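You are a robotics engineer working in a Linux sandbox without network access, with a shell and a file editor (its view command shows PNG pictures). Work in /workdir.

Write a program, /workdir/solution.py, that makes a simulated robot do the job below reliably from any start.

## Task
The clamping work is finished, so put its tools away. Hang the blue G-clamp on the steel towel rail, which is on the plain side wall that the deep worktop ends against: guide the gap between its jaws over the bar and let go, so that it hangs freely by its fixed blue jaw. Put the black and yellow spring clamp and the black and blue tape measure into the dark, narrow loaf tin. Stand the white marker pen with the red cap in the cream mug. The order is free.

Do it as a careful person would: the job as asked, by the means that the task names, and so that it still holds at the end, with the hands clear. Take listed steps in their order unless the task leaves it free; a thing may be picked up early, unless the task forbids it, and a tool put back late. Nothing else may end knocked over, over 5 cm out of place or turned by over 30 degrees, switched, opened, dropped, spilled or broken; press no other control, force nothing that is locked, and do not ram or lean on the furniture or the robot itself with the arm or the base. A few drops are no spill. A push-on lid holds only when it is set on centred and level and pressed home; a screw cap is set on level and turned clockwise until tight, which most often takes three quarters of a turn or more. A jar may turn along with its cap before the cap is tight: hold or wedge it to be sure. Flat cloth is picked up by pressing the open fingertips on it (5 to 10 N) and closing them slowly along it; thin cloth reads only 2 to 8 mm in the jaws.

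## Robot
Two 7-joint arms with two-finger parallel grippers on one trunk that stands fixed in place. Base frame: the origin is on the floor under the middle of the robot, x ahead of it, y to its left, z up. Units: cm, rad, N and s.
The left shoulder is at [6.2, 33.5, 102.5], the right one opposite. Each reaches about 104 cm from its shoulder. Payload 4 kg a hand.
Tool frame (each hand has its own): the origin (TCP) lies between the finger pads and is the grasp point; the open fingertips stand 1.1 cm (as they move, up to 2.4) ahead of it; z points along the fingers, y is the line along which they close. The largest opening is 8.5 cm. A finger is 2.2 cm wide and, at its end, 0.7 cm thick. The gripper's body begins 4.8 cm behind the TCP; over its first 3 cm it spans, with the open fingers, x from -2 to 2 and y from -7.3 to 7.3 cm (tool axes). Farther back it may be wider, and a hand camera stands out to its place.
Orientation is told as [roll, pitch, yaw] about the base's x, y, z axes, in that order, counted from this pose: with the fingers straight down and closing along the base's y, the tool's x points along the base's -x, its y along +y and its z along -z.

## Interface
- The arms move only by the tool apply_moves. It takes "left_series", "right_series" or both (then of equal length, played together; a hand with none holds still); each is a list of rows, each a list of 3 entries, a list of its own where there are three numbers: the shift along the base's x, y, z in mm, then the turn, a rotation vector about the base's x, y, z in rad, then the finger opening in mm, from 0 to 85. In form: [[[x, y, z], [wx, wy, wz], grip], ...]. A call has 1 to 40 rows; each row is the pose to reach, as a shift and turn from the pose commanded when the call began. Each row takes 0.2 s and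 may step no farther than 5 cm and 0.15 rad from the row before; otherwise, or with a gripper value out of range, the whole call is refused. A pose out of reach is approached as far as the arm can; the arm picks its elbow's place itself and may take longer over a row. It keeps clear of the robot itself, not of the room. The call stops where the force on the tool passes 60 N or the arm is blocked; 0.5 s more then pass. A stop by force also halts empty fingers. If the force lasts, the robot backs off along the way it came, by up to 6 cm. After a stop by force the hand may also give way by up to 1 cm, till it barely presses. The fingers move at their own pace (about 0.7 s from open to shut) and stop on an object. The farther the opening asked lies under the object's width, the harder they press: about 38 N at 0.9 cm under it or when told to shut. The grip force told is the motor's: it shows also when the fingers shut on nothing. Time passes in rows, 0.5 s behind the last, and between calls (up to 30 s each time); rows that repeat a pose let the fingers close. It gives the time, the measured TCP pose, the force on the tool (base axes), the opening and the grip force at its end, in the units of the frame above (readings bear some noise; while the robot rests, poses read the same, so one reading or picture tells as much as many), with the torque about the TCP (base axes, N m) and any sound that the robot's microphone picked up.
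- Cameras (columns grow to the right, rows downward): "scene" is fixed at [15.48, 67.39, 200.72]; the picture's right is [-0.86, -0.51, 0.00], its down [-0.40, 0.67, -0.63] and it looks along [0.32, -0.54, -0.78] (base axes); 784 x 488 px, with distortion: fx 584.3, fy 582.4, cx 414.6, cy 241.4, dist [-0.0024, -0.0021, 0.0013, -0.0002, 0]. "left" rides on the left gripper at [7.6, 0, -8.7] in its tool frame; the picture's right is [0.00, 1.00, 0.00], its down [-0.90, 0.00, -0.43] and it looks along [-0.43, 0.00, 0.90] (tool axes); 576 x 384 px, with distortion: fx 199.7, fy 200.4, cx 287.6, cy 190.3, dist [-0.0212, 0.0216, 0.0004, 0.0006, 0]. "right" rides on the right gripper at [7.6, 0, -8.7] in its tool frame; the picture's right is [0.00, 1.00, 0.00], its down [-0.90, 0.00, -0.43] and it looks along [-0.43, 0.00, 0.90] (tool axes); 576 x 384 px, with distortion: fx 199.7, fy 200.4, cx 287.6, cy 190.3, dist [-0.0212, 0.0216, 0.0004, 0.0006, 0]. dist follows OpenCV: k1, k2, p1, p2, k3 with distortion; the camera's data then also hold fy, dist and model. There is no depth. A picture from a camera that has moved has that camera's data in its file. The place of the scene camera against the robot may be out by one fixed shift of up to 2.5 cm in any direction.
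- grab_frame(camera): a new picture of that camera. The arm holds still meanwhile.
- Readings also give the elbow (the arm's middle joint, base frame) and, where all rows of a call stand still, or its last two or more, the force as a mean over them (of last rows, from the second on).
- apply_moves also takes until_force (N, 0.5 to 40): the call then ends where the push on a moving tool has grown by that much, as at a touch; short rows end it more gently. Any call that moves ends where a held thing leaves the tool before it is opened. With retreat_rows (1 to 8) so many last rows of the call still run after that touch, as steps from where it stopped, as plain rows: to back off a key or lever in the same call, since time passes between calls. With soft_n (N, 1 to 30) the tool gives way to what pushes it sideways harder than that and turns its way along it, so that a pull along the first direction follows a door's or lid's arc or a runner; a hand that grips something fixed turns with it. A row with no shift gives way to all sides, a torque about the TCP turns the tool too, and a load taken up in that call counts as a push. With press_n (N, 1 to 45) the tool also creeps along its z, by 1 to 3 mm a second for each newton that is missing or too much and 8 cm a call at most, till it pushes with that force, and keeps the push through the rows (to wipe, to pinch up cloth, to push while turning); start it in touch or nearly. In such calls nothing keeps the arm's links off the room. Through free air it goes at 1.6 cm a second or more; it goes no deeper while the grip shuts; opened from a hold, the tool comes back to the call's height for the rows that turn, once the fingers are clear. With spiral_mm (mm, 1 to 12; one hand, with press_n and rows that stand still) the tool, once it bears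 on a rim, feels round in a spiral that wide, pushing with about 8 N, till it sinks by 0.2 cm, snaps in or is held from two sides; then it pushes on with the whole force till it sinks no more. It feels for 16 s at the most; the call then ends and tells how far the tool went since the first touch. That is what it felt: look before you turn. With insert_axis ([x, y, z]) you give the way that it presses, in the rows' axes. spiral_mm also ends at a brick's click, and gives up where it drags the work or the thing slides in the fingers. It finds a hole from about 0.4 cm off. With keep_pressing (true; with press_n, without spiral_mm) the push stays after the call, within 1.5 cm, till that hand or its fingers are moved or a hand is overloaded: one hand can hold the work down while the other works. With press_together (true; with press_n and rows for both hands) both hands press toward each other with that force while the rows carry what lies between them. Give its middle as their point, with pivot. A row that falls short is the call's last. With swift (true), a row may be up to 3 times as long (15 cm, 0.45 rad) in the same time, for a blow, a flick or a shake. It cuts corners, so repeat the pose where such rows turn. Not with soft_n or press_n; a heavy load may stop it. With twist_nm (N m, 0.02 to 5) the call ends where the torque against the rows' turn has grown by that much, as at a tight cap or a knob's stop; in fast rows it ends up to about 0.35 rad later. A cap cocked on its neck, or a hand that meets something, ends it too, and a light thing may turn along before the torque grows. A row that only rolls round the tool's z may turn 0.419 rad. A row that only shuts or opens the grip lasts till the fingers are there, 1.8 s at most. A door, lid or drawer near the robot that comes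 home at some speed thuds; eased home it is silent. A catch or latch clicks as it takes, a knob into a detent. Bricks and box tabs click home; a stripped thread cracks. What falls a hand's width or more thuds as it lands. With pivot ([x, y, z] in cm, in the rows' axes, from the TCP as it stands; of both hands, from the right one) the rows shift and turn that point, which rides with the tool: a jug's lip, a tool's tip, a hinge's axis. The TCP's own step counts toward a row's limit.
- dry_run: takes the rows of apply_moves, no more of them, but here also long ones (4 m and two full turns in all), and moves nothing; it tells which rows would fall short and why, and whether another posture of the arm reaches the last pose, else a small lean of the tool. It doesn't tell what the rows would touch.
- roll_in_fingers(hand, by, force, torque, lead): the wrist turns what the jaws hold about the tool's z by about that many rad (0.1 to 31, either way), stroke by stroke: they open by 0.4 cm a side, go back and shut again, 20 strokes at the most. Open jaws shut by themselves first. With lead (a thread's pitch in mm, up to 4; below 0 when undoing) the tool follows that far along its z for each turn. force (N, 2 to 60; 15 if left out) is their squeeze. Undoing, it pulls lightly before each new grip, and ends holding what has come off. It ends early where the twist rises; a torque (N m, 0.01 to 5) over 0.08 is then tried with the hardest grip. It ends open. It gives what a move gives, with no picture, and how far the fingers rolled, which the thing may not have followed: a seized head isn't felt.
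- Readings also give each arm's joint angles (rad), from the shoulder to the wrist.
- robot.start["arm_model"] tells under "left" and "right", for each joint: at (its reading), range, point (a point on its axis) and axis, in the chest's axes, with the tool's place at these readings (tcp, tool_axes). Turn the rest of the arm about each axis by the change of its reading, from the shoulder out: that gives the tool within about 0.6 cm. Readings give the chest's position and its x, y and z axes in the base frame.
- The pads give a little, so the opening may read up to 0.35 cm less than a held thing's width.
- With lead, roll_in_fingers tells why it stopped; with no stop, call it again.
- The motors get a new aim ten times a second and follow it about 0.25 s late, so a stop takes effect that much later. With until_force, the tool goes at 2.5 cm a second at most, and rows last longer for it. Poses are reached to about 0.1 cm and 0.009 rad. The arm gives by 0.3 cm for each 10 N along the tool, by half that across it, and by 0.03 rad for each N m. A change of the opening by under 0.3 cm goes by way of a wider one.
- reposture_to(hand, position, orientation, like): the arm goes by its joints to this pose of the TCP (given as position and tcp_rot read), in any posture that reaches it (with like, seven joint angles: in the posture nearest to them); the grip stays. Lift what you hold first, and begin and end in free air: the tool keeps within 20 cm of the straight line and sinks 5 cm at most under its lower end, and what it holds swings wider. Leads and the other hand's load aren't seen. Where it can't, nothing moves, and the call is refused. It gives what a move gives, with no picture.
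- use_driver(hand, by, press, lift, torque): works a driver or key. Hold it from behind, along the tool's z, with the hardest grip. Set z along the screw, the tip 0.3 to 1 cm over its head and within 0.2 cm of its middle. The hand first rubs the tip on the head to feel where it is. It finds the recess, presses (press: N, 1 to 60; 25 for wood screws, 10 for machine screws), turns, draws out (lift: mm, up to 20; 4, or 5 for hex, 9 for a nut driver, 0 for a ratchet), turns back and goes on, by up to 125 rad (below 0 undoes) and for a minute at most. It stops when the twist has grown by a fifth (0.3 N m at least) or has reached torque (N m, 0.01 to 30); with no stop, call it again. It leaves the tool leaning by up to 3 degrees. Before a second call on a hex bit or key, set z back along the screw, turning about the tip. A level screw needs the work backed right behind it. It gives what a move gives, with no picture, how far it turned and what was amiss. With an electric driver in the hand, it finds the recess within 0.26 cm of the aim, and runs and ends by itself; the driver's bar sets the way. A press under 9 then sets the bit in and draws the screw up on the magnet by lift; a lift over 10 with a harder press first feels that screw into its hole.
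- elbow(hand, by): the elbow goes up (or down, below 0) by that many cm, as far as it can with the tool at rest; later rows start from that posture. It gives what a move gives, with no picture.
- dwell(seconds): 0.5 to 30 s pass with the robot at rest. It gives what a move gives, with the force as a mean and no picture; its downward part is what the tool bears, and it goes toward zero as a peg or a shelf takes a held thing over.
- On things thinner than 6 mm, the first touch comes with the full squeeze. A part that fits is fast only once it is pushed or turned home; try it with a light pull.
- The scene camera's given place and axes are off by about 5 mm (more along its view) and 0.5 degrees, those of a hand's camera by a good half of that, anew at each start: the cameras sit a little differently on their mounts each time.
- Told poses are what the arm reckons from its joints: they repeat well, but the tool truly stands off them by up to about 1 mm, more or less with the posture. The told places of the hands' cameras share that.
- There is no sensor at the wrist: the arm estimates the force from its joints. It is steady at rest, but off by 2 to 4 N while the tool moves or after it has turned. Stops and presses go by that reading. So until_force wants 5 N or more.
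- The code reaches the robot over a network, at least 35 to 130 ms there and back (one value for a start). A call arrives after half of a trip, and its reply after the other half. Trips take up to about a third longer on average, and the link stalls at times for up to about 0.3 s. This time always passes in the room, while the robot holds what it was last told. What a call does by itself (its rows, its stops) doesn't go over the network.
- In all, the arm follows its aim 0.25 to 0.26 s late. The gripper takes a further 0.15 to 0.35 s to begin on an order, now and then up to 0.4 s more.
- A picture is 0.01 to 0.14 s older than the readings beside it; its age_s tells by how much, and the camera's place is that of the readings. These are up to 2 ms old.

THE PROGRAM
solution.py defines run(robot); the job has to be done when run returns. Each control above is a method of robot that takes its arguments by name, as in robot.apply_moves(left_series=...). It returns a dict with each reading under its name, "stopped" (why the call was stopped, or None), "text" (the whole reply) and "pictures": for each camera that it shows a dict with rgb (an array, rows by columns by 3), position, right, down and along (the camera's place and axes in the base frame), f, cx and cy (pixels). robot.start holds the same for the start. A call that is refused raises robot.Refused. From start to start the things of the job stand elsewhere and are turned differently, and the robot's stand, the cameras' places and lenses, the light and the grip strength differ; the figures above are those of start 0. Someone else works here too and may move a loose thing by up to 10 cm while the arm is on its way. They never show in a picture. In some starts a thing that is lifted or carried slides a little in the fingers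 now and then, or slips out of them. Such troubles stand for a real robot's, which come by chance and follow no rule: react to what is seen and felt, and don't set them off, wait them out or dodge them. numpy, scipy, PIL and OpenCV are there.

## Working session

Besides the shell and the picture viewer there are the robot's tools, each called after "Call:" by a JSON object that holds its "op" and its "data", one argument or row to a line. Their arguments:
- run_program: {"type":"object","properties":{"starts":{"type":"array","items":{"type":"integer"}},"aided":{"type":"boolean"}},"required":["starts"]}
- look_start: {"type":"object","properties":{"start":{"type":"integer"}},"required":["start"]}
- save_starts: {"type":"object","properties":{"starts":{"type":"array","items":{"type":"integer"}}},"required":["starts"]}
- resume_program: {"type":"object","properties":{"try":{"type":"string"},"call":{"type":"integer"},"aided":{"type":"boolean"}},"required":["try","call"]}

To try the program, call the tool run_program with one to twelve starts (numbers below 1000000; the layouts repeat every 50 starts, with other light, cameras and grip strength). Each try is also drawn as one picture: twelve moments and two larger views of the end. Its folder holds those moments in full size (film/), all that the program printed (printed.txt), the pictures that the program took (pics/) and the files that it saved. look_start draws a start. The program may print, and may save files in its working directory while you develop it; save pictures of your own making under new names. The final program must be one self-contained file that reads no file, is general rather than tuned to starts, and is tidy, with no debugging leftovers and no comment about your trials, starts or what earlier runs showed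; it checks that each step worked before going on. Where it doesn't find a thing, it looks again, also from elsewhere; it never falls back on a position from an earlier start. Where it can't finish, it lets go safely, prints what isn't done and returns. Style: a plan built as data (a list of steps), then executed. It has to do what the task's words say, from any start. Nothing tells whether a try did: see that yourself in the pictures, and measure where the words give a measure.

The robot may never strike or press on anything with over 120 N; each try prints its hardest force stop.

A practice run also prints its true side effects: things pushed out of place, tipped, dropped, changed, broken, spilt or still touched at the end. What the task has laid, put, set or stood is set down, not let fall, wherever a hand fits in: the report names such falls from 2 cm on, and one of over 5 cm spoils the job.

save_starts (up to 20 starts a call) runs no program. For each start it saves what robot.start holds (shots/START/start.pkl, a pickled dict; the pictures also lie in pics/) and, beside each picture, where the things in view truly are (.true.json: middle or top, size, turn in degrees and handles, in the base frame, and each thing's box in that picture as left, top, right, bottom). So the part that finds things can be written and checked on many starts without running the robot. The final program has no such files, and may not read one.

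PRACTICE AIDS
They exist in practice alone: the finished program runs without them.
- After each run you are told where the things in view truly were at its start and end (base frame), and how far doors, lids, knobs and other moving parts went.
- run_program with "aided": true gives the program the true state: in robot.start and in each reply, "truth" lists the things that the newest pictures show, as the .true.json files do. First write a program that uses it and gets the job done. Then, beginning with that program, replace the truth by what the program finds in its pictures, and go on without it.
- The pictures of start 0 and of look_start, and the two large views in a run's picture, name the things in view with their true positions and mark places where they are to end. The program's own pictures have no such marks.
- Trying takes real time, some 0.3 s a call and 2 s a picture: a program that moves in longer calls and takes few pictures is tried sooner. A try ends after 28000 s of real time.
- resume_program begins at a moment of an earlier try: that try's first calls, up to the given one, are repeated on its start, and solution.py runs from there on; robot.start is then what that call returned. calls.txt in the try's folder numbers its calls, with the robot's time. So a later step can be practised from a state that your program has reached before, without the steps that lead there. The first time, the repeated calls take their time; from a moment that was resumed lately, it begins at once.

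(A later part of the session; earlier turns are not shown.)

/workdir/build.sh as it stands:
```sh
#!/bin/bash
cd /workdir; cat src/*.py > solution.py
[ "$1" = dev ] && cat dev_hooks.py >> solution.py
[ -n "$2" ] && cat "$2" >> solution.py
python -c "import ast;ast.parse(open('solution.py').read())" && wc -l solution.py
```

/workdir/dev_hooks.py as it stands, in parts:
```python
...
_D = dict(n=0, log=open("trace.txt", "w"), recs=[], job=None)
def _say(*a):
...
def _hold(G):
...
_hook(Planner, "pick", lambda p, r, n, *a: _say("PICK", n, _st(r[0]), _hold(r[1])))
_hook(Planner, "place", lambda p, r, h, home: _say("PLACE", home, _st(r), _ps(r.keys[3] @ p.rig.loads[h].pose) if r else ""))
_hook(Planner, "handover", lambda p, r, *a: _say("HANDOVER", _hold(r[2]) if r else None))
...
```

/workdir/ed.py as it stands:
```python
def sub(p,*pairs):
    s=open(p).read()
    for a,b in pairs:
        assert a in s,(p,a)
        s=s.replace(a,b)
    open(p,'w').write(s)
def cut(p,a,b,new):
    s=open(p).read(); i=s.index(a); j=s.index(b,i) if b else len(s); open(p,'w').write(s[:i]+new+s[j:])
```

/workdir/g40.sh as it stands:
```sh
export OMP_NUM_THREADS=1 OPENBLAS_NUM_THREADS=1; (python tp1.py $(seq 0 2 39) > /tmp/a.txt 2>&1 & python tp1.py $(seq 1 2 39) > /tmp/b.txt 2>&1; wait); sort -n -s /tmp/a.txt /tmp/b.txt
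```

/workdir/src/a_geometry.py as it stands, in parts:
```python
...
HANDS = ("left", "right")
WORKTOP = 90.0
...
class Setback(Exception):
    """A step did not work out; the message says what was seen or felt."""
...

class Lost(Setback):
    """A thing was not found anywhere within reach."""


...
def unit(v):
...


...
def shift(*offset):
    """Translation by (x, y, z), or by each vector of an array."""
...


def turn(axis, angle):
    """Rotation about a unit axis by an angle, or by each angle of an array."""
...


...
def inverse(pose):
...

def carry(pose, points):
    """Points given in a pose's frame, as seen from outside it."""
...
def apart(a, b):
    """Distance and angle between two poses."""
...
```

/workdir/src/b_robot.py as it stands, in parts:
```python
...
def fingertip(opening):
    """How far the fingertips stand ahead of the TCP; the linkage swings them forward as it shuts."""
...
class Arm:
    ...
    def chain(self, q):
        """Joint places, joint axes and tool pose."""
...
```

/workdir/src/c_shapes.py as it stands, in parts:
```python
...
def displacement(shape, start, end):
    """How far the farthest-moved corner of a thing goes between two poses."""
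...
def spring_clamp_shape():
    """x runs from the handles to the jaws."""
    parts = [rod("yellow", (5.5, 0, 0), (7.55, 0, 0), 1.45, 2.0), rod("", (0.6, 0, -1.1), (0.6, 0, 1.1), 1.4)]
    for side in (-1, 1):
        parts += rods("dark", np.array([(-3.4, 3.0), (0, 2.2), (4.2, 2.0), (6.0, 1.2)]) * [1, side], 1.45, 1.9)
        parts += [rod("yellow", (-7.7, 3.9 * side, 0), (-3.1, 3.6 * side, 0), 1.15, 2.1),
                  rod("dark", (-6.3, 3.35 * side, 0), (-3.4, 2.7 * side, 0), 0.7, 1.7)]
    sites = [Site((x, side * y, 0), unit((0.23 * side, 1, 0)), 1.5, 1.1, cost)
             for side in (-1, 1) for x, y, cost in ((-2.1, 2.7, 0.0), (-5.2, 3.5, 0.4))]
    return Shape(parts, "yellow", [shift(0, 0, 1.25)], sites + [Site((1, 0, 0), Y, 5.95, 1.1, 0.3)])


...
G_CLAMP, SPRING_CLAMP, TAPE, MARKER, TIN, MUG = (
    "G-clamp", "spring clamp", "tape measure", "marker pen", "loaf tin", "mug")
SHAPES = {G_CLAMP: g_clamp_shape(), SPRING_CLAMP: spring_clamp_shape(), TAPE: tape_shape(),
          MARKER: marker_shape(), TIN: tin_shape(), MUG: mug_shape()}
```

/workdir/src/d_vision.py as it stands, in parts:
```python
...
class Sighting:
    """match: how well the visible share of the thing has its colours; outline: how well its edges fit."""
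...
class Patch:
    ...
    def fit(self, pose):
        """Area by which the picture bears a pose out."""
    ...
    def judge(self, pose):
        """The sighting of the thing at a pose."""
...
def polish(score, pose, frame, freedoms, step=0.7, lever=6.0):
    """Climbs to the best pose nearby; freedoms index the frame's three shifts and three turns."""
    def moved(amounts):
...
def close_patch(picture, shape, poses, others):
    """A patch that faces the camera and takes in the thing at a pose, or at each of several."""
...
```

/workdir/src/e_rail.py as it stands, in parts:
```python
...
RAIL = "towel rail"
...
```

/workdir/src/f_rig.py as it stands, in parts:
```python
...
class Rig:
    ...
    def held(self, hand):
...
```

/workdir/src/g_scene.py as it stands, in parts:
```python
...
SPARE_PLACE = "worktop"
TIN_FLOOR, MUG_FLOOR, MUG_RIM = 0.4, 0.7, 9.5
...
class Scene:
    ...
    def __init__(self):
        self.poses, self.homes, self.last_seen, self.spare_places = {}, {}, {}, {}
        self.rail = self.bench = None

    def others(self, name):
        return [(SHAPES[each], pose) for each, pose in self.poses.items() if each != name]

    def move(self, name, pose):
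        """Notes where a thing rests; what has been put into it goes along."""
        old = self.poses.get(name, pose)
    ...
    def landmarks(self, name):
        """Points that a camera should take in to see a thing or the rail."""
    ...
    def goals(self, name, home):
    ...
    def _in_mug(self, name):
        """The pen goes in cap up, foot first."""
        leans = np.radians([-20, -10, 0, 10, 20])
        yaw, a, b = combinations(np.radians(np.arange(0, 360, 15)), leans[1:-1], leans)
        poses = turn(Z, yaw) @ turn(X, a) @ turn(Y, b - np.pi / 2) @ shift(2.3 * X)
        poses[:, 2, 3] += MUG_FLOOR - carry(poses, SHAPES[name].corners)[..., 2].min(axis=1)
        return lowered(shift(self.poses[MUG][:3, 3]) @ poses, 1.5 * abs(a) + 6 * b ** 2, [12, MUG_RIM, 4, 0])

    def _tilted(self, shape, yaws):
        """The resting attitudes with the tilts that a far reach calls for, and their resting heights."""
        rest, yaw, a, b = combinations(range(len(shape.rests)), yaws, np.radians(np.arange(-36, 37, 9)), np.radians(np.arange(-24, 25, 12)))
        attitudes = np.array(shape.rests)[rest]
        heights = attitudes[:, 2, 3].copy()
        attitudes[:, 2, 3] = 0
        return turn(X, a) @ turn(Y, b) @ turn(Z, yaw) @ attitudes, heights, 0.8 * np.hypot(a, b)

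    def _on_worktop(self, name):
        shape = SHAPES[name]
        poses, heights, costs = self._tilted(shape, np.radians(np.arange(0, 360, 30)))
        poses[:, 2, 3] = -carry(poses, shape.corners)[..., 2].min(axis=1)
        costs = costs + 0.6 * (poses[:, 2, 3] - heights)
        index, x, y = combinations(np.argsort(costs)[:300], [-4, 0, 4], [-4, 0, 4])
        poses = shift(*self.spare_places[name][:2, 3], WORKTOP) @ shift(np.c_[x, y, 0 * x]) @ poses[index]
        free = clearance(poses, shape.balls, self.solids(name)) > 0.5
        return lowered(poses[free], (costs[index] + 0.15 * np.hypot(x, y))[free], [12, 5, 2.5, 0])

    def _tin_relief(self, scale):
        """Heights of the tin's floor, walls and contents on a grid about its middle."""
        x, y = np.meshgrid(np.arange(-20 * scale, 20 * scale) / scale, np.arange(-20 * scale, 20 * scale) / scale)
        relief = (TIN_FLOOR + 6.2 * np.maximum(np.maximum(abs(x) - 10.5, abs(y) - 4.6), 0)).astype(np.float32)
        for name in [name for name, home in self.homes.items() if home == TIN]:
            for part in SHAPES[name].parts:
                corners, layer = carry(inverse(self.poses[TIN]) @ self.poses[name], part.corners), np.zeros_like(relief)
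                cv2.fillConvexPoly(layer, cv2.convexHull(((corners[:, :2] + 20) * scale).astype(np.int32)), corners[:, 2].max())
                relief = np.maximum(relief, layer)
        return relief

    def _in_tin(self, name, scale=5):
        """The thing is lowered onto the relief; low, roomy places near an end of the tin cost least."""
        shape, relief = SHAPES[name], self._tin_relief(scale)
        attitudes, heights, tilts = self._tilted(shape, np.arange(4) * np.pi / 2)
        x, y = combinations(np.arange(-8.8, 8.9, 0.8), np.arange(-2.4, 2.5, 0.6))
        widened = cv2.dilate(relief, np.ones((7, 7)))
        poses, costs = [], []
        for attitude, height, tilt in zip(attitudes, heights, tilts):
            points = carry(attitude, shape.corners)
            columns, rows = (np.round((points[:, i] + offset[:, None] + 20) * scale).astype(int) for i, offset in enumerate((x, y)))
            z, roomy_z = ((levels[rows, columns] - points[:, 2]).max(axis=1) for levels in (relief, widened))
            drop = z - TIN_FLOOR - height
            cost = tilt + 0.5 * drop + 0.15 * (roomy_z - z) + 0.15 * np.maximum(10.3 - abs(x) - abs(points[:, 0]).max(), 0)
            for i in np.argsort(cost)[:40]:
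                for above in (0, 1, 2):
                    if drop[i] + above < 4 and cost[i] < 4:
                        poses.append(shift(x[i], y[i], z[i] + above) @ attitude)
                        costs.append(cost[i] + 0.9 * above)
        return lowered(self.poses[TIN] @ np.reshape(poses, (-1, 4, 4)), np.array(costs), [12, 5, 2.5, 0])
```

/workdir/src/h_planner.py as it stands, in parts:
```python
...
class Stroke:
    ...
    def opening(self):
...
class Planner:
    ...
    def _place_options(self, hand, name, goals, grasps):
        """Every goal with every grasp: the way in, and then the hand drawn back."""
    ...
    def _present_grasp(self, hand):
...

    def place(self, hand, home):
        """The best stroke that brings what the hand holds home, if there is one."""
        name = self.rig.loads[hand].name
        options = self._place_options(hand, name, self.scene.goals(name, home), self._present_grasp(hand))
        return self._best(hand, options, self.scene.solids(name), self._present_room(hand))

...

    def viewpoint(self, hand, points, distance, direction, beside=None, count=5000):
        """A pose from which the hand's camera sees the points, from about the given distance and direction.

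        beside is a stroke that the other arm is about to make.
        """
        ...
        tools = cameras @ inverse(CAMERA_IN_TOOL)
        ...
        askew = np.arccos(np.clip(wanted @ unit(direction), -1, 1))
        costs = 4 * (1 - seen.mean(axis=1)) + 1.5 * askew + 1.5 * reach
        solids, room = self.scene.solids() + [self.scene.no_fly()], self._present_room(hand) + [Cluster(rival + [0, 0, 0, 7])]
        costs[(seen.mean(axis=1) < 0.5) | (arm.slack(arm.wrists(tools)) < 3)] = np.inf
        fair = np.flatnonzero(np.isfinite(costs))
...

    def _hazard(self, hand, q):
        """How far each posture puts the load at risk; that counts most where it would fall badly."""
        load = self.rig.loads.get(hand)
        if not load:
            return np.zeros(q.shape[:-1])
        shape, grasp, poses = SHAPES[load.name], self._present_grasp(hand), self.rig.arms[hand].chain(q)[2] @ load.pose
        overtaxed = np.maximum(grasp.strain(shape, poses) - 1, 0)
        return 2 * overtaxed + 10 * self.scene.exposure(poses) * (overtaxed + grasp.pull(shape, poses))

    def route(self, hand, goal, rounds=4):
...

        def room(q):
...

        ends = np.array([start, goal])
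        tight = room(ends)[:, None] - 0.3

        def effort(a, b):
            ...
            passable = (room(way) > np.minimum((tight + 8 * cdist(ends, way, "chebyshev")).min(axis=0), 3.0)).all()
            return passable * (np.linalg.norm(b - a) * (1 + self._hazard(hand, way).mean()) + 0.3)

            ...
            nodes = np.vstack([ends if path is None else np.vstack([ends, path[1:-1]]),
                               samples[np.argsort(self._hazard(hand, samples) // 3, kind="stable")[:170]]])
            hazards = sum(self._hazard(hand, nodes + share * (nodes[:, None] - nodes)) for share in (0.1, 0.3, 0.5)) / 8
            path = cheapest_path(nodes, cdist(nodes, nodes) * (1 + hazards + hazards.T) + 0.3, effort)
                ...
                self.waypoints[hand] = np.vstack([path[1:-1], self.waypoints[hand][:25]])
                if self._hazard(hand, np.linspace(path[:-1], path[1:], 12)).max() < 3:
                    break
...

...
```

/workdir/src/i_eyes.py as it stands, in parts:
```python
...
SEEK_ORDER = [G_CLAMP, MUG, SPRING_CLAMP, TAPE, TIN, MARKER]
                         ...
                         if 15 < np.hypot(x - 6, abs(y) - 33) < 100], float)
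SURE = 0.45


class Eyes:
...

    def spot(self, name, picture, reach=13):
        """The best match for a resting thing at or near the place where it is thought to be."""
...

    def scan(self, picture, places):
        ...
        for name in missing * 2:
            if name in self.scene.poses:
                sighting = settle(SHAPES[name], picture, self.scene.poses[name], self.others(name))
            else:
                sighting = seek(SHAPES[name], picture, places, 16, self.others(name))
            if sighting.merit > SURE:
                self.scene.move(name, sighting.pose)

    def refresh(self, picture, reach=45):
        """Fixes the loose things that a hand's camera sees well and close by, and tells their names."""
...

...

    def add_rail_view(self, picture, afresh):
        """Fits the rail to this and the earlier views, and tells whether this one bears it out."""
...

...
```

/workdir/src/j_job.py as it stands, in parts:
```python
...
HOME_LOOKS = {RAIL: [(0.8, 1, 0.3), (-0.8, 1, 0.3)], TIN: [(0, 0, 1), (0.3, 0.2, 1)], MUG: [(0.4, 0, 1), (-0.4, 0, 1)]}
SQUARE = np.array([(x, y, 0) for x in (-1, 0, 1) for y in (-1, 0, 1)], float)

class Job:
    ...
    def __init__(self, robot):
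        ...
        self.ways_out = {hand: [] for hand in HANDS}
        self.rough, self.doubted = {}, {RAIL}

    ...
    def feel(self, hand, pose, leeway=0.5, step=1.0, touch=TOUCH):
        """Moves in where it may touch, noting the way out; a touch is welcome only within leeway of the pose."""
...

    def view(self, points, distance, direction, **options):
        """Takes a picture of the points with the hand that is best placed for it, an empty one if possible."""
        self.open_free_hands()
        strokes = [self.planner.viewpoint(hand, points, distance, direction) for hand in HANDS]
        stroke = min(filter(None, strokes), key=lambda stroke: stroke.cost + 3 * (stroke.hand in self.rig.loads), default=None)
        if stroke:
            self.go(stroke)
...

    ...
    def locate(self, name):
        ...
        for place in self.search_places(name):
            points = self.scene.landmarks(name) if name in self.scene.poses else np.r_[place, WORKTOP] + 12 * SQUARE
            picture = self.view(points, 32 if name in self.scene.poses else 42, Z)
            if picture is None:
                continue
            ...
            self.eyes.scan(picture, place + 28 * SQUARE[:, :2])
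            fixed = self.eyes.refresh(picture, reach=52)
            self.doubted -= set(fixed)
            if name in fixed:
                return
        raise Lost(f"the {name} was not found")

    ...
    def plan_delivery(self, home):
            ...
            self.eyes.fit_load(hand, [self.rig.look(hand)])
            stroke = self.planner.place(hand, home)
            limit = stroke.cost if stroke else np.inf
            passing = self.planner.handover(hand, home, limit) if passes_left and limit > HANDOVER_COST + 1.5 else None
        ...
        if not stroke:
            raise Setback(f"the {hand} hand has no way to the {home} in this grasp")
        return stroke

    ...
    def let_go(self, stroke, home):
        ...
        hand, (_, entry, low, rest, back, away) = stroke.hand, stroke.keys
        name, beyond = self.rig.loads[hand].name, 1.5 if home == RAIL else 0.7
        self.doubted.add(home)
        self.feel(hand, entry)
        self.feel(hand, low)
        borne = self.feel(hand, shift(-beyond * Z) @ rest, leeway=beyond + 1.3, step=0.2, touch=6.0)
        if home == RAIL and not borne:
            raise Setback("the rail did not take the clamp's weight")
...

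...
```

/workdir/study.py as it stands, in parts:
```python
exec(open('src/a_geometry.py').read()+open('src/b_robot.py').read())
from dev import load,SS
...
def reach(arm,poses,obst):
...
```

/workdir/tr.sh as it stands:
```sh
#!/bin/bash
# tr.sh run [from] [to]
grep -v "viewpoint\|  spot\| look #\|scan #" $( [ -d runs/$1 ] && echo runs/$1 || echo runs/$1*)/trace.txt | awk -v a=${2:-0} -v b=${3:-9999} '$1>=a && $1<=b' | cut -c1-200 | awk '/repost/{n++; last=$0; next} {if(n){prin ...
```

```bash
cd /workdir && t=$(grep "===== put the spring" runs/018_start16/trace.txt | tail -1 | awk '{print $1}'); ./tr.sh 018_start16 $t 9999 | grep -v repost | cut -c1-170; python ov.py 018_start16 62 63 64 65 66 67
```

```text
 535.7 188 ===== True
 535.7 188 ===== put the spring clamp into the loaf tin
 535.7 192 PICK spring clamp left c4.2 lean24 w1.5 at[-2.2 2.7 0.3] z[ 0.4 -0.09 -0.91] y[-0.22 -0.97 0. ]
 546.4 193 mv l (63.2 13.7 104.8 y-41) w3.56/0 F [-2. -4. 1.] 
 550.0 193 mv l (61.2 14.7 97.5 y-40) w3.56/0 F [ 0. -2. 2.] 
 550.0 193 confirm #61l spring clamp True
 553.5 193 mv l (63.2 13.8 92.9 y-41) w3.56/0 F [-1. 2. -2.] 
 555.0 193 mv l (63.2 13.8 92.9 y-41) w1.60/33 F [-1. 2. -2.] 
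 556.8 193 mv l (63.1 13.9 95.9 y-40) w1.60/34 F [-2. 1. -4.] 
 558.7 193 mv l (63.1 13.7 104.9 y-41) w1.60/34 F [-1. 1. -5.] 
 558.7 194 fit_load #62l d0.86 at[-2.1 2.7 0.1] z[ 0.34 -0.19 -0.92] y[-0.24 -0.96 0.11]
 558.7 194 PLACE loaf tin left c3.5 lean25 w1.6 (74.6 28.3 94.0 y-73)
 573.7 197 fit_load #63l #64r d1.71 at[-2.4 2.7 0.4] z[ 0.46 -0.02 -0.89] y[-0.22 -0.97 -0.09]
 573.7 198 confirm #63l #64r loaf tin True
 573.7 199 PLACE loaf tin left c3.2 lean34 w1.6 (74.6 28.3 94.0 y-73)
 577.4 199 mv l (75.0 30.5 109.9 y-102) w1.60/34 F [ 1. 2. -4.] 
 580.9 199 mv l (75.2 30.5 102.9 y-102) w1.60/33 F [0. 1. 0.] 
 583.1 199 mv l (75.1 30.3 100.4 y-101) w1.60/33 F [-1. -1. -3.] 
 588.4 199 mv l (75.1 30.5 97.9 y-101) w1.60/33 F [0. 0. 0.] 
 588.4 199 confirm #65l #66r loaf tin True
 590.2 199 mv l (75.0 30.4 97.9 y-101) w3.60/0 F [ 1. -0. 0.] 
 593.9 199 mv l (72.2 30.7 114.0 y-101) w3.60/0 F [ 0. -1. 0.] 
 595.7 199 mv l (72.3 30.7 113.9 y-101) w8.50/0 F [ 0. -1. 0.] 
 598.8 201 at_home #67l spring clamp True (75.4 29.3 91.7 y-80) (74.8 29.8 91.7 y134) m0.43 v0.62 o0.02
 598.8 201 ===== True
 598.8 201 ===== take the hands clear
 611.7 201 ===== True
 611.7 201 !!!!! All the tools are put away.
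```

View /workdir/view/o.png

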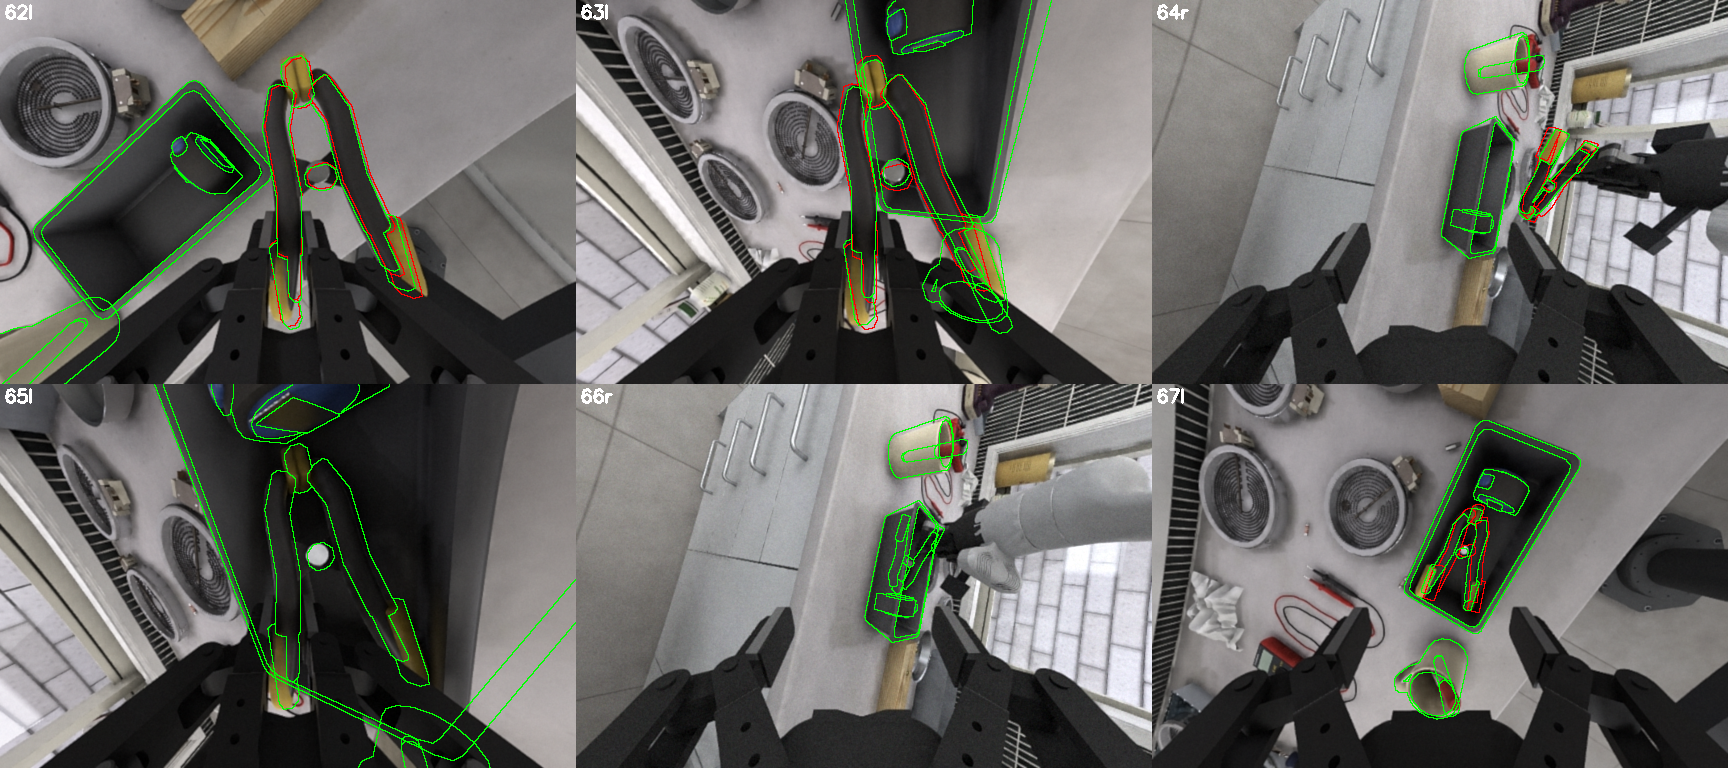

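```bash
cd /workdir && python - <<'E'
from ed import *
sub('src/a_geometry.py',('''class Lost(Setback):
    """A thing was not found anywhere within reach."""''','''class DeadEnd(Setback):
    """Trying the same again at once would not help."""'''))
sub('src/c_shapes.py',("((-2.1, 2.7, 0.0), (-5.2, 3.5, 0.4))","((-2.1, 2.7, 0.0), (-5.2, 3.5, 3.5))"))
sub('src/g_scene.py',
('''        self.rail = self.bench = None

    def others(self, name):
        return [(SHAPES[each], pose) for each, pose in self.poses.items() if each != name]
''','''        self.rail = self.bench = None
        self.doubted = {RAIL}

    def others(self, name):
        """Shapes and poses of all but a thing and its contents."""
        return [(SHAPES[each], pose) for each, pose in self.poses.items() if name not in (each, self.homes.get(each, ""))]
'''),
('''            for part in SHAPES[name].parts:
                corners, layer = carry(inverse(self.poses[TIN]) @ self.poses[name], part.corners), np.zeros_like(relief)
                cv2.fillConvexPoly(layer, cv2.convexHull(((corners[:, :2] + 20) * scale).astype(np.int32)), corners[:, 2].max())
                relief = np.maximum(relief, layer)
''','''            corners, layer = carry(inverse(self.poses[TIN]) @ self.poses[name], SHAPES[name].corners), np.zeros_like(relief)
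            cv2.fillConvexPoly(layer, cv2.convexHull(((corners[:, :2] + 20) * scale).astype(np.int32)), corners[:, 2].max())
            relief = np.maximum(relief, layer)
'''),
("np.radians(np.arange(-36, 37, 9))","np.radians(np.arange(-45, 46, 9))"),
('''                for above in (0, 1, 2):
                    if drop[i] + above < 4 and cost[i] < 4:''','''                for above in (0, 1, 2, 3):
                    if drop[i] + above < 4.4 and cost[i] < 4:'''))
sub('src/h_planner.py',
('''    def place(self, hand, home):
        """The best stroke that brings what the hand holds home, if there is one."""
        name = self.rig.loads[hand].name
        options = self._place_options(hand, name, self.scene.goals(name, home), self._present_grasp(hand))
''','''    def place(self, hand, home, begun=None):
        """The best stroke that brings what the hand holds home, if there is one; a begun one is given up only for good reason."""
        name = self.rig.loads[hand].name
        options = self._place_options(hand, name, self.scene.goals(name, home), self._present_grasp(hand))
        if begun:
            options.costs[begun.index] -= 0.7
'''),
("    def viewpoint(self, hand, points, distance, direction, beside=None, count=5000):","    def viewpoint(self, hand, points, distance, direction, leeway=np.pi, beside=None, count=5000):"),
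('''        beside is a stroke that''','''        leeway is the largest angle off that direction; beside is a stroke that'''),
("costs = 4 * (1 - seen.mean(axis=1)) + 1.5 * askew + 1.5 * reach","costs = 4 * (1 - seen.mean(axis=1)) + 1.5 * askew + 1.5 * reach + 0.3 * self._hazard(hand, tools)"),
("costs[(seen.mean(axis=1) < 0.5) | (arm.slack","costs[(seen.mean(axis=1) < 0.5) | (askew > leeway) | (arm.slack"),
('''    def _hazard(self, hand, q):
        """How far each posture puts the load at risk; that counts most where it would fall badly."""
        load = self.rig.loads.get(hand)
        if not load:
            return np.zeros(q.shape[:-1])
        shape, grasp, poses = SHAPES[load.name], self._present_grasp(hand), self.rig.arms[hand].chain(q)[2] @ load.pose
''','''    def _hazard(self, hand, tools):
        """How far each tool pose puts the load at risk; that counts most where it would fall badly."""
        load = self.rig.loads.get(hand)
        if not load:
            return np.zeros(tools.shape[:-2])
        shape, grasp, poses = SHAPES[load.name], self._present_grasp(hand), tools @ load.pose
'''),
('''        ends = np.array([start, goal])
        tight''','''        def hazard(q):
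            return self._hazard(hand, arm.chain(q)[2])

        ends = np.array([start, goal])
        tight'''),
("self._hazard(hand, way)","hazard(way)"),("self._hazard(hand, samples)","hazard(samples)"),
("self._hazard(hand, nodes + share","hazard(nodes + share"),("self._hazard(hand, np.linspace(path","hazard(np.linspace(path"))
cut('src/i_eyes.py','    def refresh(self','    def add_rail_view','''    def refresh(self, picture, reach=50):
        """Fixes the loose things that a hand's camera sees whole and from above, and tells their names.

        A poorer view counts only where it shows that a thing has been moved.
        """
        fixed = []
        for name in [name for name in SEEK_ORDER if name in self.scene.poses and name not in self.scene.homes]:
            pose = self.scene.poses[name]
            line = picture.eye - carry(pose, SHAPES[name].centre[None])[0]
            if NEAREST_LOOK.get(name, 0) < np.linalg.norm(line) < reach:
                sighting = self.spot(name, picture)
                if sighting.visible > 0.85 and sighting.merit > SURE and unit(line)[2] > 0.74:
                    self.scene.move(name, sighting.pose)
                    self.scene.doubted.discard(name)
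                    fixed.append(name)
                elif (sighting.merit > SURE and displacement(SHAPES[name], pose, sighting.pose) > 3
                      and sighting.rank > self.expected(name, picture).rank + 0.25):
                    self.scene.move(name, sighting.pose)
                    self.scene.doubted.add(name)
        return fixed

    def confirm(self, name, pictures, tolerance):
        """Whether a resting thing is where it is thought to be; None if no picture shows that place well."""
        pose = self.scene.poses[name]
        views = [(self.expected(name, picture), picture) for picture in pictures
                 if np.linalg.norm(picture.eye - pose[:3, 3]) > NEAREST_LOOK.get(name, 0)]
        expected, picture = max(views, key=lambda view: view[0].visible, default=(Sighting(), None))
        if expected.visible < 0.55:
            return None
        sighting = self.spot(name, picture)
        offset = (sighting.pose - pose)[:3, 3]
        across = np.linalg.norm(np.cross(offset, unit(picture.eye - pose[:3, 3])))
        stays = max(across, np.linalg.norm(offset) / 2.5) < tolerance or sighting.rank < expected.rank + 0.1
        return bool(stays and sighting.match > 0.3)

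    def fit_load(self, hand, pictures):
        """Finds how a held thing sits in the fingers. It can slide and turn between the pads; a heavy one can also twist them."""
        load, tool = self.rig.loads[hand], self.rig.tool(hand)
        shape, believed = SHAPES[load.name], self.rig.held(hand)
        pads = tool @ shift(0, 0, fingertip(self.rig.opening(hand)) - 0.8)
        turns, freedoms = turn(Y, np.radians([0, -15, 15, -35, 35, -60, 60, -90, 90])), [0, 2, 4]
        if shape.weight > 3:
            turns, freedoms = np.concatenate([turns, turn(X, np.radians([-20, 20, -45, 45, -80, 80]))]), [0, 2, 4, 3, 5]
        seeds = pads @ turns @ inverse(pads) @ believed
        patches = [close_patch(picture, shape, seeds[:3], self.others(load.name)) for picture in pictures]

        def score(pose):
            slip, angle = apart(inverse(pads) @ pose @ inverse(believed) @ pads, np.eye(4))
            return sum(patch.fit(pose) for patch in patches) - shape.radius * (0.08 * slip ** 2 + 0.5 * angle ** 2)

        pose = max((polish(score, seed, pads, freedoms[:4]) for seed in seeds), key=score)
        pose = polish(score, pose, pads, freedoms, step=0.4)
        if score(pose) > score(believed) + 0.1 * shape.radius:
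            load.pose = inverse(tool) @ pose

''')
sub('src/i_eyes.py',("SURE = 0.45\n","SURE = 0.45\nNEAREST_LOOK = {TIN: 23.0}\n"),
('''    def spot(self''','''    def expected(self, name, picture):
        """How well a picture bears out the pose in which a thing is thought to rest."""
        pose = self.scene.poses[name]
        return close_patch(picture, SHAPES[name], pose, self.others(name)).judge(pose)

    def spot(self'''))
p='src/j_job.py'
s=open(p).read().replace("self.rough, self.doubted = {}, {RAIL}","self.rough, self.early_touches = {}, []").replace("self.doubted","self.scene.doubted").replace("Lost","DeadEnd"); open(p,'w').write(s)
sub(p,
('''    def view(self, points, distance, direction, **options):''','''    def view(self, points, distance, direction, leeway=np.pi, **options):'''),
('''        strokes = [self.planner.viewpoint(hand, points, distance, direction) for hand in HANDS]
        stroke = min(filter(None, strokes), key=lambda stroke: stroke.cost + 3 * (stroke.hand in self.rig.loads), default=None)
''','''        strokes = [self.planner.viewpoint(hand, points, distance, direction, leeway) for hand in HANDS]
        weights = {hand: SHAPES[load.name].weight for hand, load in self.rig.loads.items()}
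        stroke = min(filter(None, strokes), key=lambda stroke: stroke.cost + 0.4 * weights.get(stroke.hand, 0), default=None)
'''),
('''            points = self.scene.landmarks(name) if name in self.scene.poses else np.r_[place, WORKTOP] + 12 * SQUARE
            picture = self.view(points, 32 if name in self.scene.poses else 42, Z)
''','''            if name in self.scene.poses:
                picture = self.view(self.scene.landmarks(name), 32, Z, leeway=0.6)
            else:
                picture = self.view(np.r_[place, WORKTOP] + 12 * SQUARE, 42, Z)
'''),
('''            fixed = self.eyes.refresh(picture, reach=52)
            self.scene.doubted -= set(fixed)
            if name in fixed:
''','''            if name in self.eyes.refresh(picture):
'''),
('''            raise Setback(f"the {hand} hand has no way to the {home} in this grasp")''','''            raise DeadEnd(f"the {hand} hand has no way to the {home} in this grasp")'''),
('''            stroke = self.planner.place(hand, home)
            if not stroke:''','''            stroke = self.planner.place(hand, home, stroke)
            if not stroke:'''),
('''        name, beyond = self.rig.loads[hand].name, 1.5 if home == RAIL else 0.7
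        self.scene.doubted.add(home)
        self.feel(hand, entry)
        self.feel(hand, low)
        borne = self.feel(hand, shift(-beyond * Z) @ rest, leeway=beyond + 1.3, step=0.2, touch=6.0)
''','''        name, (beyond, early) = self.rig.loads[hand].name, LANDINGS[home]
        early += 0.6 * self.landings.count(name) * (home != RAIL)
        self.landings.append(name)
        self.scene.doubted.add(home)
        self.feel(hand, entry)
        borne = (self.feel(hand, low, leeway=0.5 if home == RAIL else early - apart(low, rest)[0])
                 or self.feel(hand, shift(-beyond * Z) @ rest, leeway=beyond + early, step=0.2, touch=6.0))
'''),
("self.rough, self.early_touches = {}, []","self.rough, self.landings = {}, []"),
("SQUARE = np.array","# How far beyond its reckoned place of rest a load is lowered, and how far before it a touch is taken for that place.\nLANDINGS = {RAIL: (1.5, 1.3), TIN: (0.7, 1.5), MUG: (1.2, 2.5), SPARE_PLACE: (2.0, 5.0)}\nSQUARE = np.array"))
E
grep -n "fit_load" dev_hooks.py
```

```text
55:_hook(Eyes, "fit_load", lambda e, r, h, ps: _say("   fit_load", *[p.tag for p in ps], "d%.2f" % r, _hold(e.rig.loads[h].pose)))
```

```bash
cd /workdir && python - <<'E'
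from ed import *
sub('src/j_job.py',('''        borne = (self.feel(hand, low, leeway=0.5 if home == RAIL else early - apart(low, rest)[0])
                 or self.feel(hand, shift(-beyond * Z) @ rest, leeway=beyond + early, step=0.2, touch=6.0))
''','''        self.feel(hand, low)
        borne = self.feel(hand, shift(-beyond * Z) @ rest, leeway=beyond + early, step=0.2, touch=6.0)
'''))
s=open('src/g_scene.py').read().replace("[12, 5, 2.5, 0]","[12, 8, 4.5, 0]").replace("[12, MUG_RIM, 4, 0]","[12, MUG_RIM, 5, 0]"); open('src/g_scene.py','w').write(s)
sub('dev_hooks.py',('''"d%.2f" % r, _hold(e.rig.loads[h].pose)))''','''"d%.2f" % displacement(SHAPES[e.rig.loads[h].name], _D["was"], e.rig.loads[h].pose), _hold(e.rig.loads[h].pose)), before=lambda e, h, ps: _D.update(was=e.rig.loads[h].pose))'''),
("lambda p, r, h, home: _say(\"PLACE\"","lambda p, r, h, home, *a: _say(\"PLACE\""))
E
./build.sh dev; time ONLY=sptama ./g40.sh
```

```text
2185 solution.py
0 | sp:L(-2.2,-3 y) l24 r0 c4.7 put l40 c3.9 z3.9 v1 8s | ta:L(-0.4,-0 y) l24 r0 c2.8 put l40 c2.1 z5.3 v1 10s | ma:L(4.6,-0 y) l12 r11 c2.1 put l80 c0.8 v1 2s | 
1 | sp:L(-2.2,-3 y) l25 r5 c3.6 put l33 c2.8 z3.2 v1 11s | ta:L(0.0,0 y) l0 r0 c2.3 put l24 c1.5 z3.9 v1 11s | ma:L(4.8,0 y) l24 r0 c1.3 put l66 c0.7 v2 3s | 
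2 | sp:L(-2.1,-3 y) l13 r5 c5.2 put l44 c4.2 z5.6 v1 17s | ta:L(0.4,0 y) l24 r0 c2.8 put l44 c2.0 z5.6 v1 14s | ma:L(4.6,-0 y) l6 r5 c1.8 put l80 c0.8 v1 2s | 
3 | sp:L(-2.2,-3 y) l24 r0 c3.9 put l33 c3.2 z3.2 v0 11s | ta:L(0.0,0 y) l24 r23 c3.6 put l26 c1.6 z4.4 v1 10s | ma:L(4.7,0 y) l13 r5 c1.5 put l78 c0.7 v2 3s | 
4 | sp:L(-2.2,-3 y) l24 r0 c4.0 put l33 c3.2 z3.2 v0 17s | ta:L(0.2,0 y) l12 r0 c2.5 put l27 c1.5 z4.3 v1 17s | ma:L(4.8,0 y) l24 r0 c1.3 put l66 c0.7 v2 4s | 
5 | sp:L(-2.0,3 y) l25 r5 c3.7 put l26 c3.0 z4.2 v1 9s | ta:L(0.2,0 y) l12 r0 c2.2 put l24 c1.6 z5.2 v1 20s | ma:L(4.6,0 y) l0 r0 c2.0 put l80 c1.3 v2 7s | 
6 | sp:L(-2.2,-3 y) l17 r11 c4.2 put l27 c3.1 z3.2 v0 12s | ta:L(-0.2,-0 y) l13 r5 c3.0 put l27 c1.6 z3.9 v1 13s | ma:L(4.8,0 y) l24 r0 c2.4 put l66 c1.0 v1 5s | 
7 | sp:L(-2.2,3 y) l25 r5 c4.1 put l40 c3.0 z4.6 v1 16s | ta:L(0.0,0 y) l0 r0 c2.6 put l12 c1.6 z5.2 v1 12s | ma:L(-4.7,-0 y) l12 r0 c6.2 >R(4.6,-0 y) e0.0 put l88 c2.0 v3 12s | 
8 | sp:L(-2.2,-3 y) l17 r11 c4.2 put l27 c3.1 z3.2 v0 9s | ta:L(0.2,0 y) l12 r0 c2.3 put l24 c1.6 z4.4 v1 12s | ma:L(4.7,0 y) l12 r0 c1.9 put l68 c1.2 v1 4s | 
9 | sp:L(-2.3,-3 y) l27 r11 c4.1 put l33 c2.8 z3.2 v0 10s | ta:L(0.0,0 y) l0 r0 c2.4 put l24 c1.4 z3.9 v1 11s | ma:L(4.6,-0 y) l0 r0 c1.9 put l80 c0.9 v2 4s | 
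10 | sp:L(-2.1,3 y) l13 r5 c4.2 put l13 c3.1 z4.5 v1 10s | ta:L(-0.2,-0 y) l12 r0 c1.8 put l12 c1.3 z4.7 v1 13s | ma:L(4.7,0 y) l12 r0 c1.7 put l78 c0.9 v1 5s | 
11 | sp:L(-2.1,-3 y) l12 r0 c4.0 put l28 c3.3 z4.2 v1 12s | ta:L(-0.2,-0 y) l12 r0 c1.8 put l0 c1.4 z5.2 v1 12s | ma:L(4.7,0 y) l12 r0 c2.5 put l68 c1.2 v1 3s | 
12 | sp:R(-2.3,-3 y) l27 r11 c4.1 put l33 c2.8 z3.2 v2 12s | ta:L(-0.4,-0 y) l25 r5 c2.8 put l33 c2.0 z3.9 v1 6s | ma:L(4.5,-0 y) l12 r0 c2.3 put l82 c1.7 v1 2s | 
13 | sp:L(-2.2,-3 y) l24 r0 c3.7 put l40 c2.9 z4.6 v1 11s | ta:L(0.0,0 y) l0 r0 c2.0 put l12 c1.4 z5.2 v1 9s | ma:L(4.7,0 y) l12 r0 c1.8 put l78 c1.0 v2 9s | 
14 | sp:L(-2.1,-3 y) l24 r0 c3.6 put l33 c3.0 z3.2 v1 13s | ta:L(0.0,0 y) l12 r11 c2.8 put l26 c1.9 z4.4 v1 17s | ma:L(4.8,0 y) l24 r0 c1.3 put l66 c0.7 v1 2s | 
15 | sp:L(-2.2,-3 y) l25 r5 c4.0 put l33 c3.0 z3.2 v0 7s | ta:L(0.0,0 y) l0 r0 c2.4 put l26 c1.5 z4.4 v1 9s | ma: FAIL no grasp of the marker pen leads to the mug 5s | 
16 | sp:L(-2.2,3 y) l24 r0 c3.9 put l33 c3.2 z3.2 v1 11s | ta:L(0.2,0 y) l12 r0 c2.1 put l9 c1.5 z5.4 v1 12s | ma:L(4.8,0 y) l24 r0 c1.2 put l66 c0.7 v1 2s | 
17 | sp:L(-2.0,3 y) l24 r0 c3.8 put l38 c3.1 z4.1 v1 9s | ta:R(-0.0,0 x) l25 r5 c5.5 put l48 c3.0 z7.3 v1 39s | ma:L(4.5,-0 y) l13 r5 c3.2 put l82 c1.8 v1 3s | 
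18 | sp:L(-2.3,-3 y) l27 r11 c4.1 put l33 c2.8 z3.2 v0 7s | ta:L(0.0,0 y) l6 r5 c3.0 put l24 c1.7 z3.9 v1 9s | ma:L(4.7,0 y) l12 r0 c1.5 put l78 c0.8 v2 9s | 
19 | sp:L(-2.2,-3 y) l24 r0 c3.9 put l33 c3.2 z3.2 v0 11s | ta:L(0.2,0 y) l17 r11 c3.0 put l27 c1.7 z4.3 v1 13s | ma:L(4.6,-0 y) l6 r5 c1.6 put l80 c0.9 v2 2s | 
20 | sp:L(-2.2,-3 y) l24 r0 c4.0 put l37 c3.2 z4.2 v1 9s | ta:L(0.2,0 y) l12 r0 c2.0 put l24 c1.4 z5.2 v1 11s | ma:L(4.6,0 y) l0 r0 c1.8 put l80 c0.9 v2 3s | 
21 | sp:R(-2.2,-3 y) l25 r5 c4.1 put l33 c3.1 z3.2 v1 13s | ta:R(0.4,0 y) l33 r23 c4.1 put l33 c1.9 z3.9 v1 16s | ma:L(4.7,0 y) l12 r0 c1.2 put l78 c0.7 v2 2s | 
22 | sp:L(-2.1,3 y) l24 r0 c3.6 put l33 c2.8 z3.2 v1 12s | ta:L(0.2,0 y) l12 r0 c2.4 put l32 c1.8 z4.8 v1 11s | ma:L(4.5,-0 y) l12 r0 c2.2 put l82 c1.6 v1 2s | 
23 | sp:R(-2.2,-3 y) l25 r5 c3.6 put l33 c2.6 z3.2 v1 12s | ta:L(0.0,0 y) l0 r0 c2.3 put l24 c1.4 z3.9 v1 12s | ma:L(4.6,-0 y) l0 r0 c1.8 put l80 c1.0 v2 2s | 
24 | sp:L(-2.2,-3 y) l25 r5 c4.0 put l33 c3.0 z3.2 v0 6s | ta:L(0.2,0 y) l12 r0 c2.2 put l27 c1.6 z4.3 v1 7s | ma:L(4.7,0 y) l12 r0 c1.7 put l78 c1.0 v1 4s | 
25 | sp:L(-2.1,3 y) l12 r0 c4.1 put l13 c3.3 z4.5 v1 8s | ta:L(-0.2,-0 y) l13 r5 c2.7 put l0 c1.6 z5.2 v0 9s | ma:L(4.8,0 y) l24 r0 c1.5 put l56 c0.9 v2 1s | 
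26 | sp:L(-2.2,-3 y) l24 r0 c4.0 put l33 c3.1 z3.2 v0 7s | ta:L(0.2,0 y) l12 r0 c2.2 put l27 c1.7 z4.3 v1 12s | ma:L(4.6,-0 y) l6 r5 c1.9 put l80 c0.9 v1 2s | 
27 | sp:L(-2.0,3 y) l17 r11 c4.6 put l31 c3.1 z3.0 v0 4s | ta:L(-0.4,-0 y) l24 r0 c2.0 put l12 c1.4 z5.2 v1 9s | ma:L(4.7,0 y) l12 r0 c1.6 put l68 c0.9 v2 3s | 
28 | sp:L(-2.0,-3 y) l24 r0 c4.0 put l26 c3.2 z4.2 v1 6s | ta:L(0.0,0 y) l6 r5 c2.1 put l24 c1.4 z3.9 v1 10s | ma: FAIL no grasp of the marker pen leads to the mug 4s | 
29 | sp:L(-2.2,-3 y) l25 r5 c4.0 put l33 c3.0 z3.2 v0 11s | ta:R(-0.2,-0 y) l12 r0 c2.1 put l24 c1.3 z5.2 v1 10s | ma:L(4.8,0 y) l24 r0 c1.3 put l66 c0.7 v1 3s | 
30 | sp:R(-2.2,-3 y) l25 r5 c4.1 put l33 c3.1 z3.2 v1 10s | ta:L(-0.4,-0 y) l30 r17 c3.1 put l27 c1.7 z4.8 v1 9s | ma:L(4.7,0 y) l12 r0 c1.4 put l78 c0.8 v2 2s | 
31 | sp:L(-2.2,-3 y) l24 r0 c3.7 put l40 c2.9 z4.6 v1 8s | ta:L(0.0,0 y) l0 r0 c1.9 put l12 c1.3 z5.2 v1 8s | ma:L(4.7,0 y) l13 r5 c1.8 put l78 c1.0 v2 8s | 
32 | sp:L(-2.2,-3 y) l24 r0 c4.0 put l33 c3.2 z3.2 v0 9s | ta:L(0.2,0 y) l12 r0 c2.3 put l27 c1.6 z4.3 v1 9s | ma:L(4.8,0 y) l24 r0 c1.3 put l66 c0.7 v1 2s | 
33 | sp:L(-2.3,-3 y) l36 r0 c4.0 put l49 c3.1 z4.6 v1 5s | ta:L(-0.2,-0 y) l12 r0 c2.0 put l24 c1.4 z5.2 v1 8s | ma:L(4.7,0 y) l12 r0 c1.3 put l78 c0.7 v2 2s | 
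34 | sp:L(-2.0,3 y) l17 r11 c4.0 put l31 c2.9 z3.0 v1 6s | ta:L(0.2,0 y) l12 r0 c2.3 put l9 c1.7 z5.4 v1 7s | ma:L(4.6,-0 y) l0 r0 c1.6 put l80 c0.8 v2 2s | 
35 | sp:L(-2.2,-3 y) l25 r5 c4.0 put l33 c3.0 z3.2 v0 6s | ta:L(-0.2,-0 y) l12 r0 c2.3 put l32 c1.5 z4.4 v1 5s | ma:L(4.7,0 y) l12 r0 c1.9 put l78 c0.8 v1 3s | 
36 | sp:L(-2.2,-3 y) l24 r0 c4.0 put l40 c3.0 z4.6 v1 11s | ta:L(-0.2,-0 y) l12 r0 c2.3 put l24 c1.6 z5.2 v1 8s | ma:L(4.8,0 y) l24 r0 c1.5 put l56 c0.9 v2 2s | 
37 | sp:L(-2.2,-3 y) l24 r0 c3.7 put l40 c2.9 z4.6 v1 11s | ta:L(-0.2,-0 y) l13 r5 c2.5 put l24 c1.6 z5.2 v1 8s | ma:L(4.8,0 y) l24 r0 c1.3 put l66 c0.8 v2 5s | 
38 | sp:L(-2.0,-3 y) l24 r0 c4.0 put l26 c3.2 z4.2 v1 6s | ta:L(0.0,0 y) l0 r0 c2.2 put l24 c1.5 z3.9 v1 6s | ma:L(4.6,0 y) l0 r0 c2.0 put l80 c1.3 v2 2s | 
39 | sp:L(-2.1,3 y) l12 r11 c3.7 put l27 c2.5 z3.2 v0 5s | ta:L(-0.2,-0 y) l12 r0 c2.4 put l9 c1.8 z5.4 v1 9s | ma:L(4.8,0 y) l24 r0 c1.3 put l66 c0.7 v2 2s | 
real	8m45.301s
user	14m54.279s
sys	0m47.174s
```

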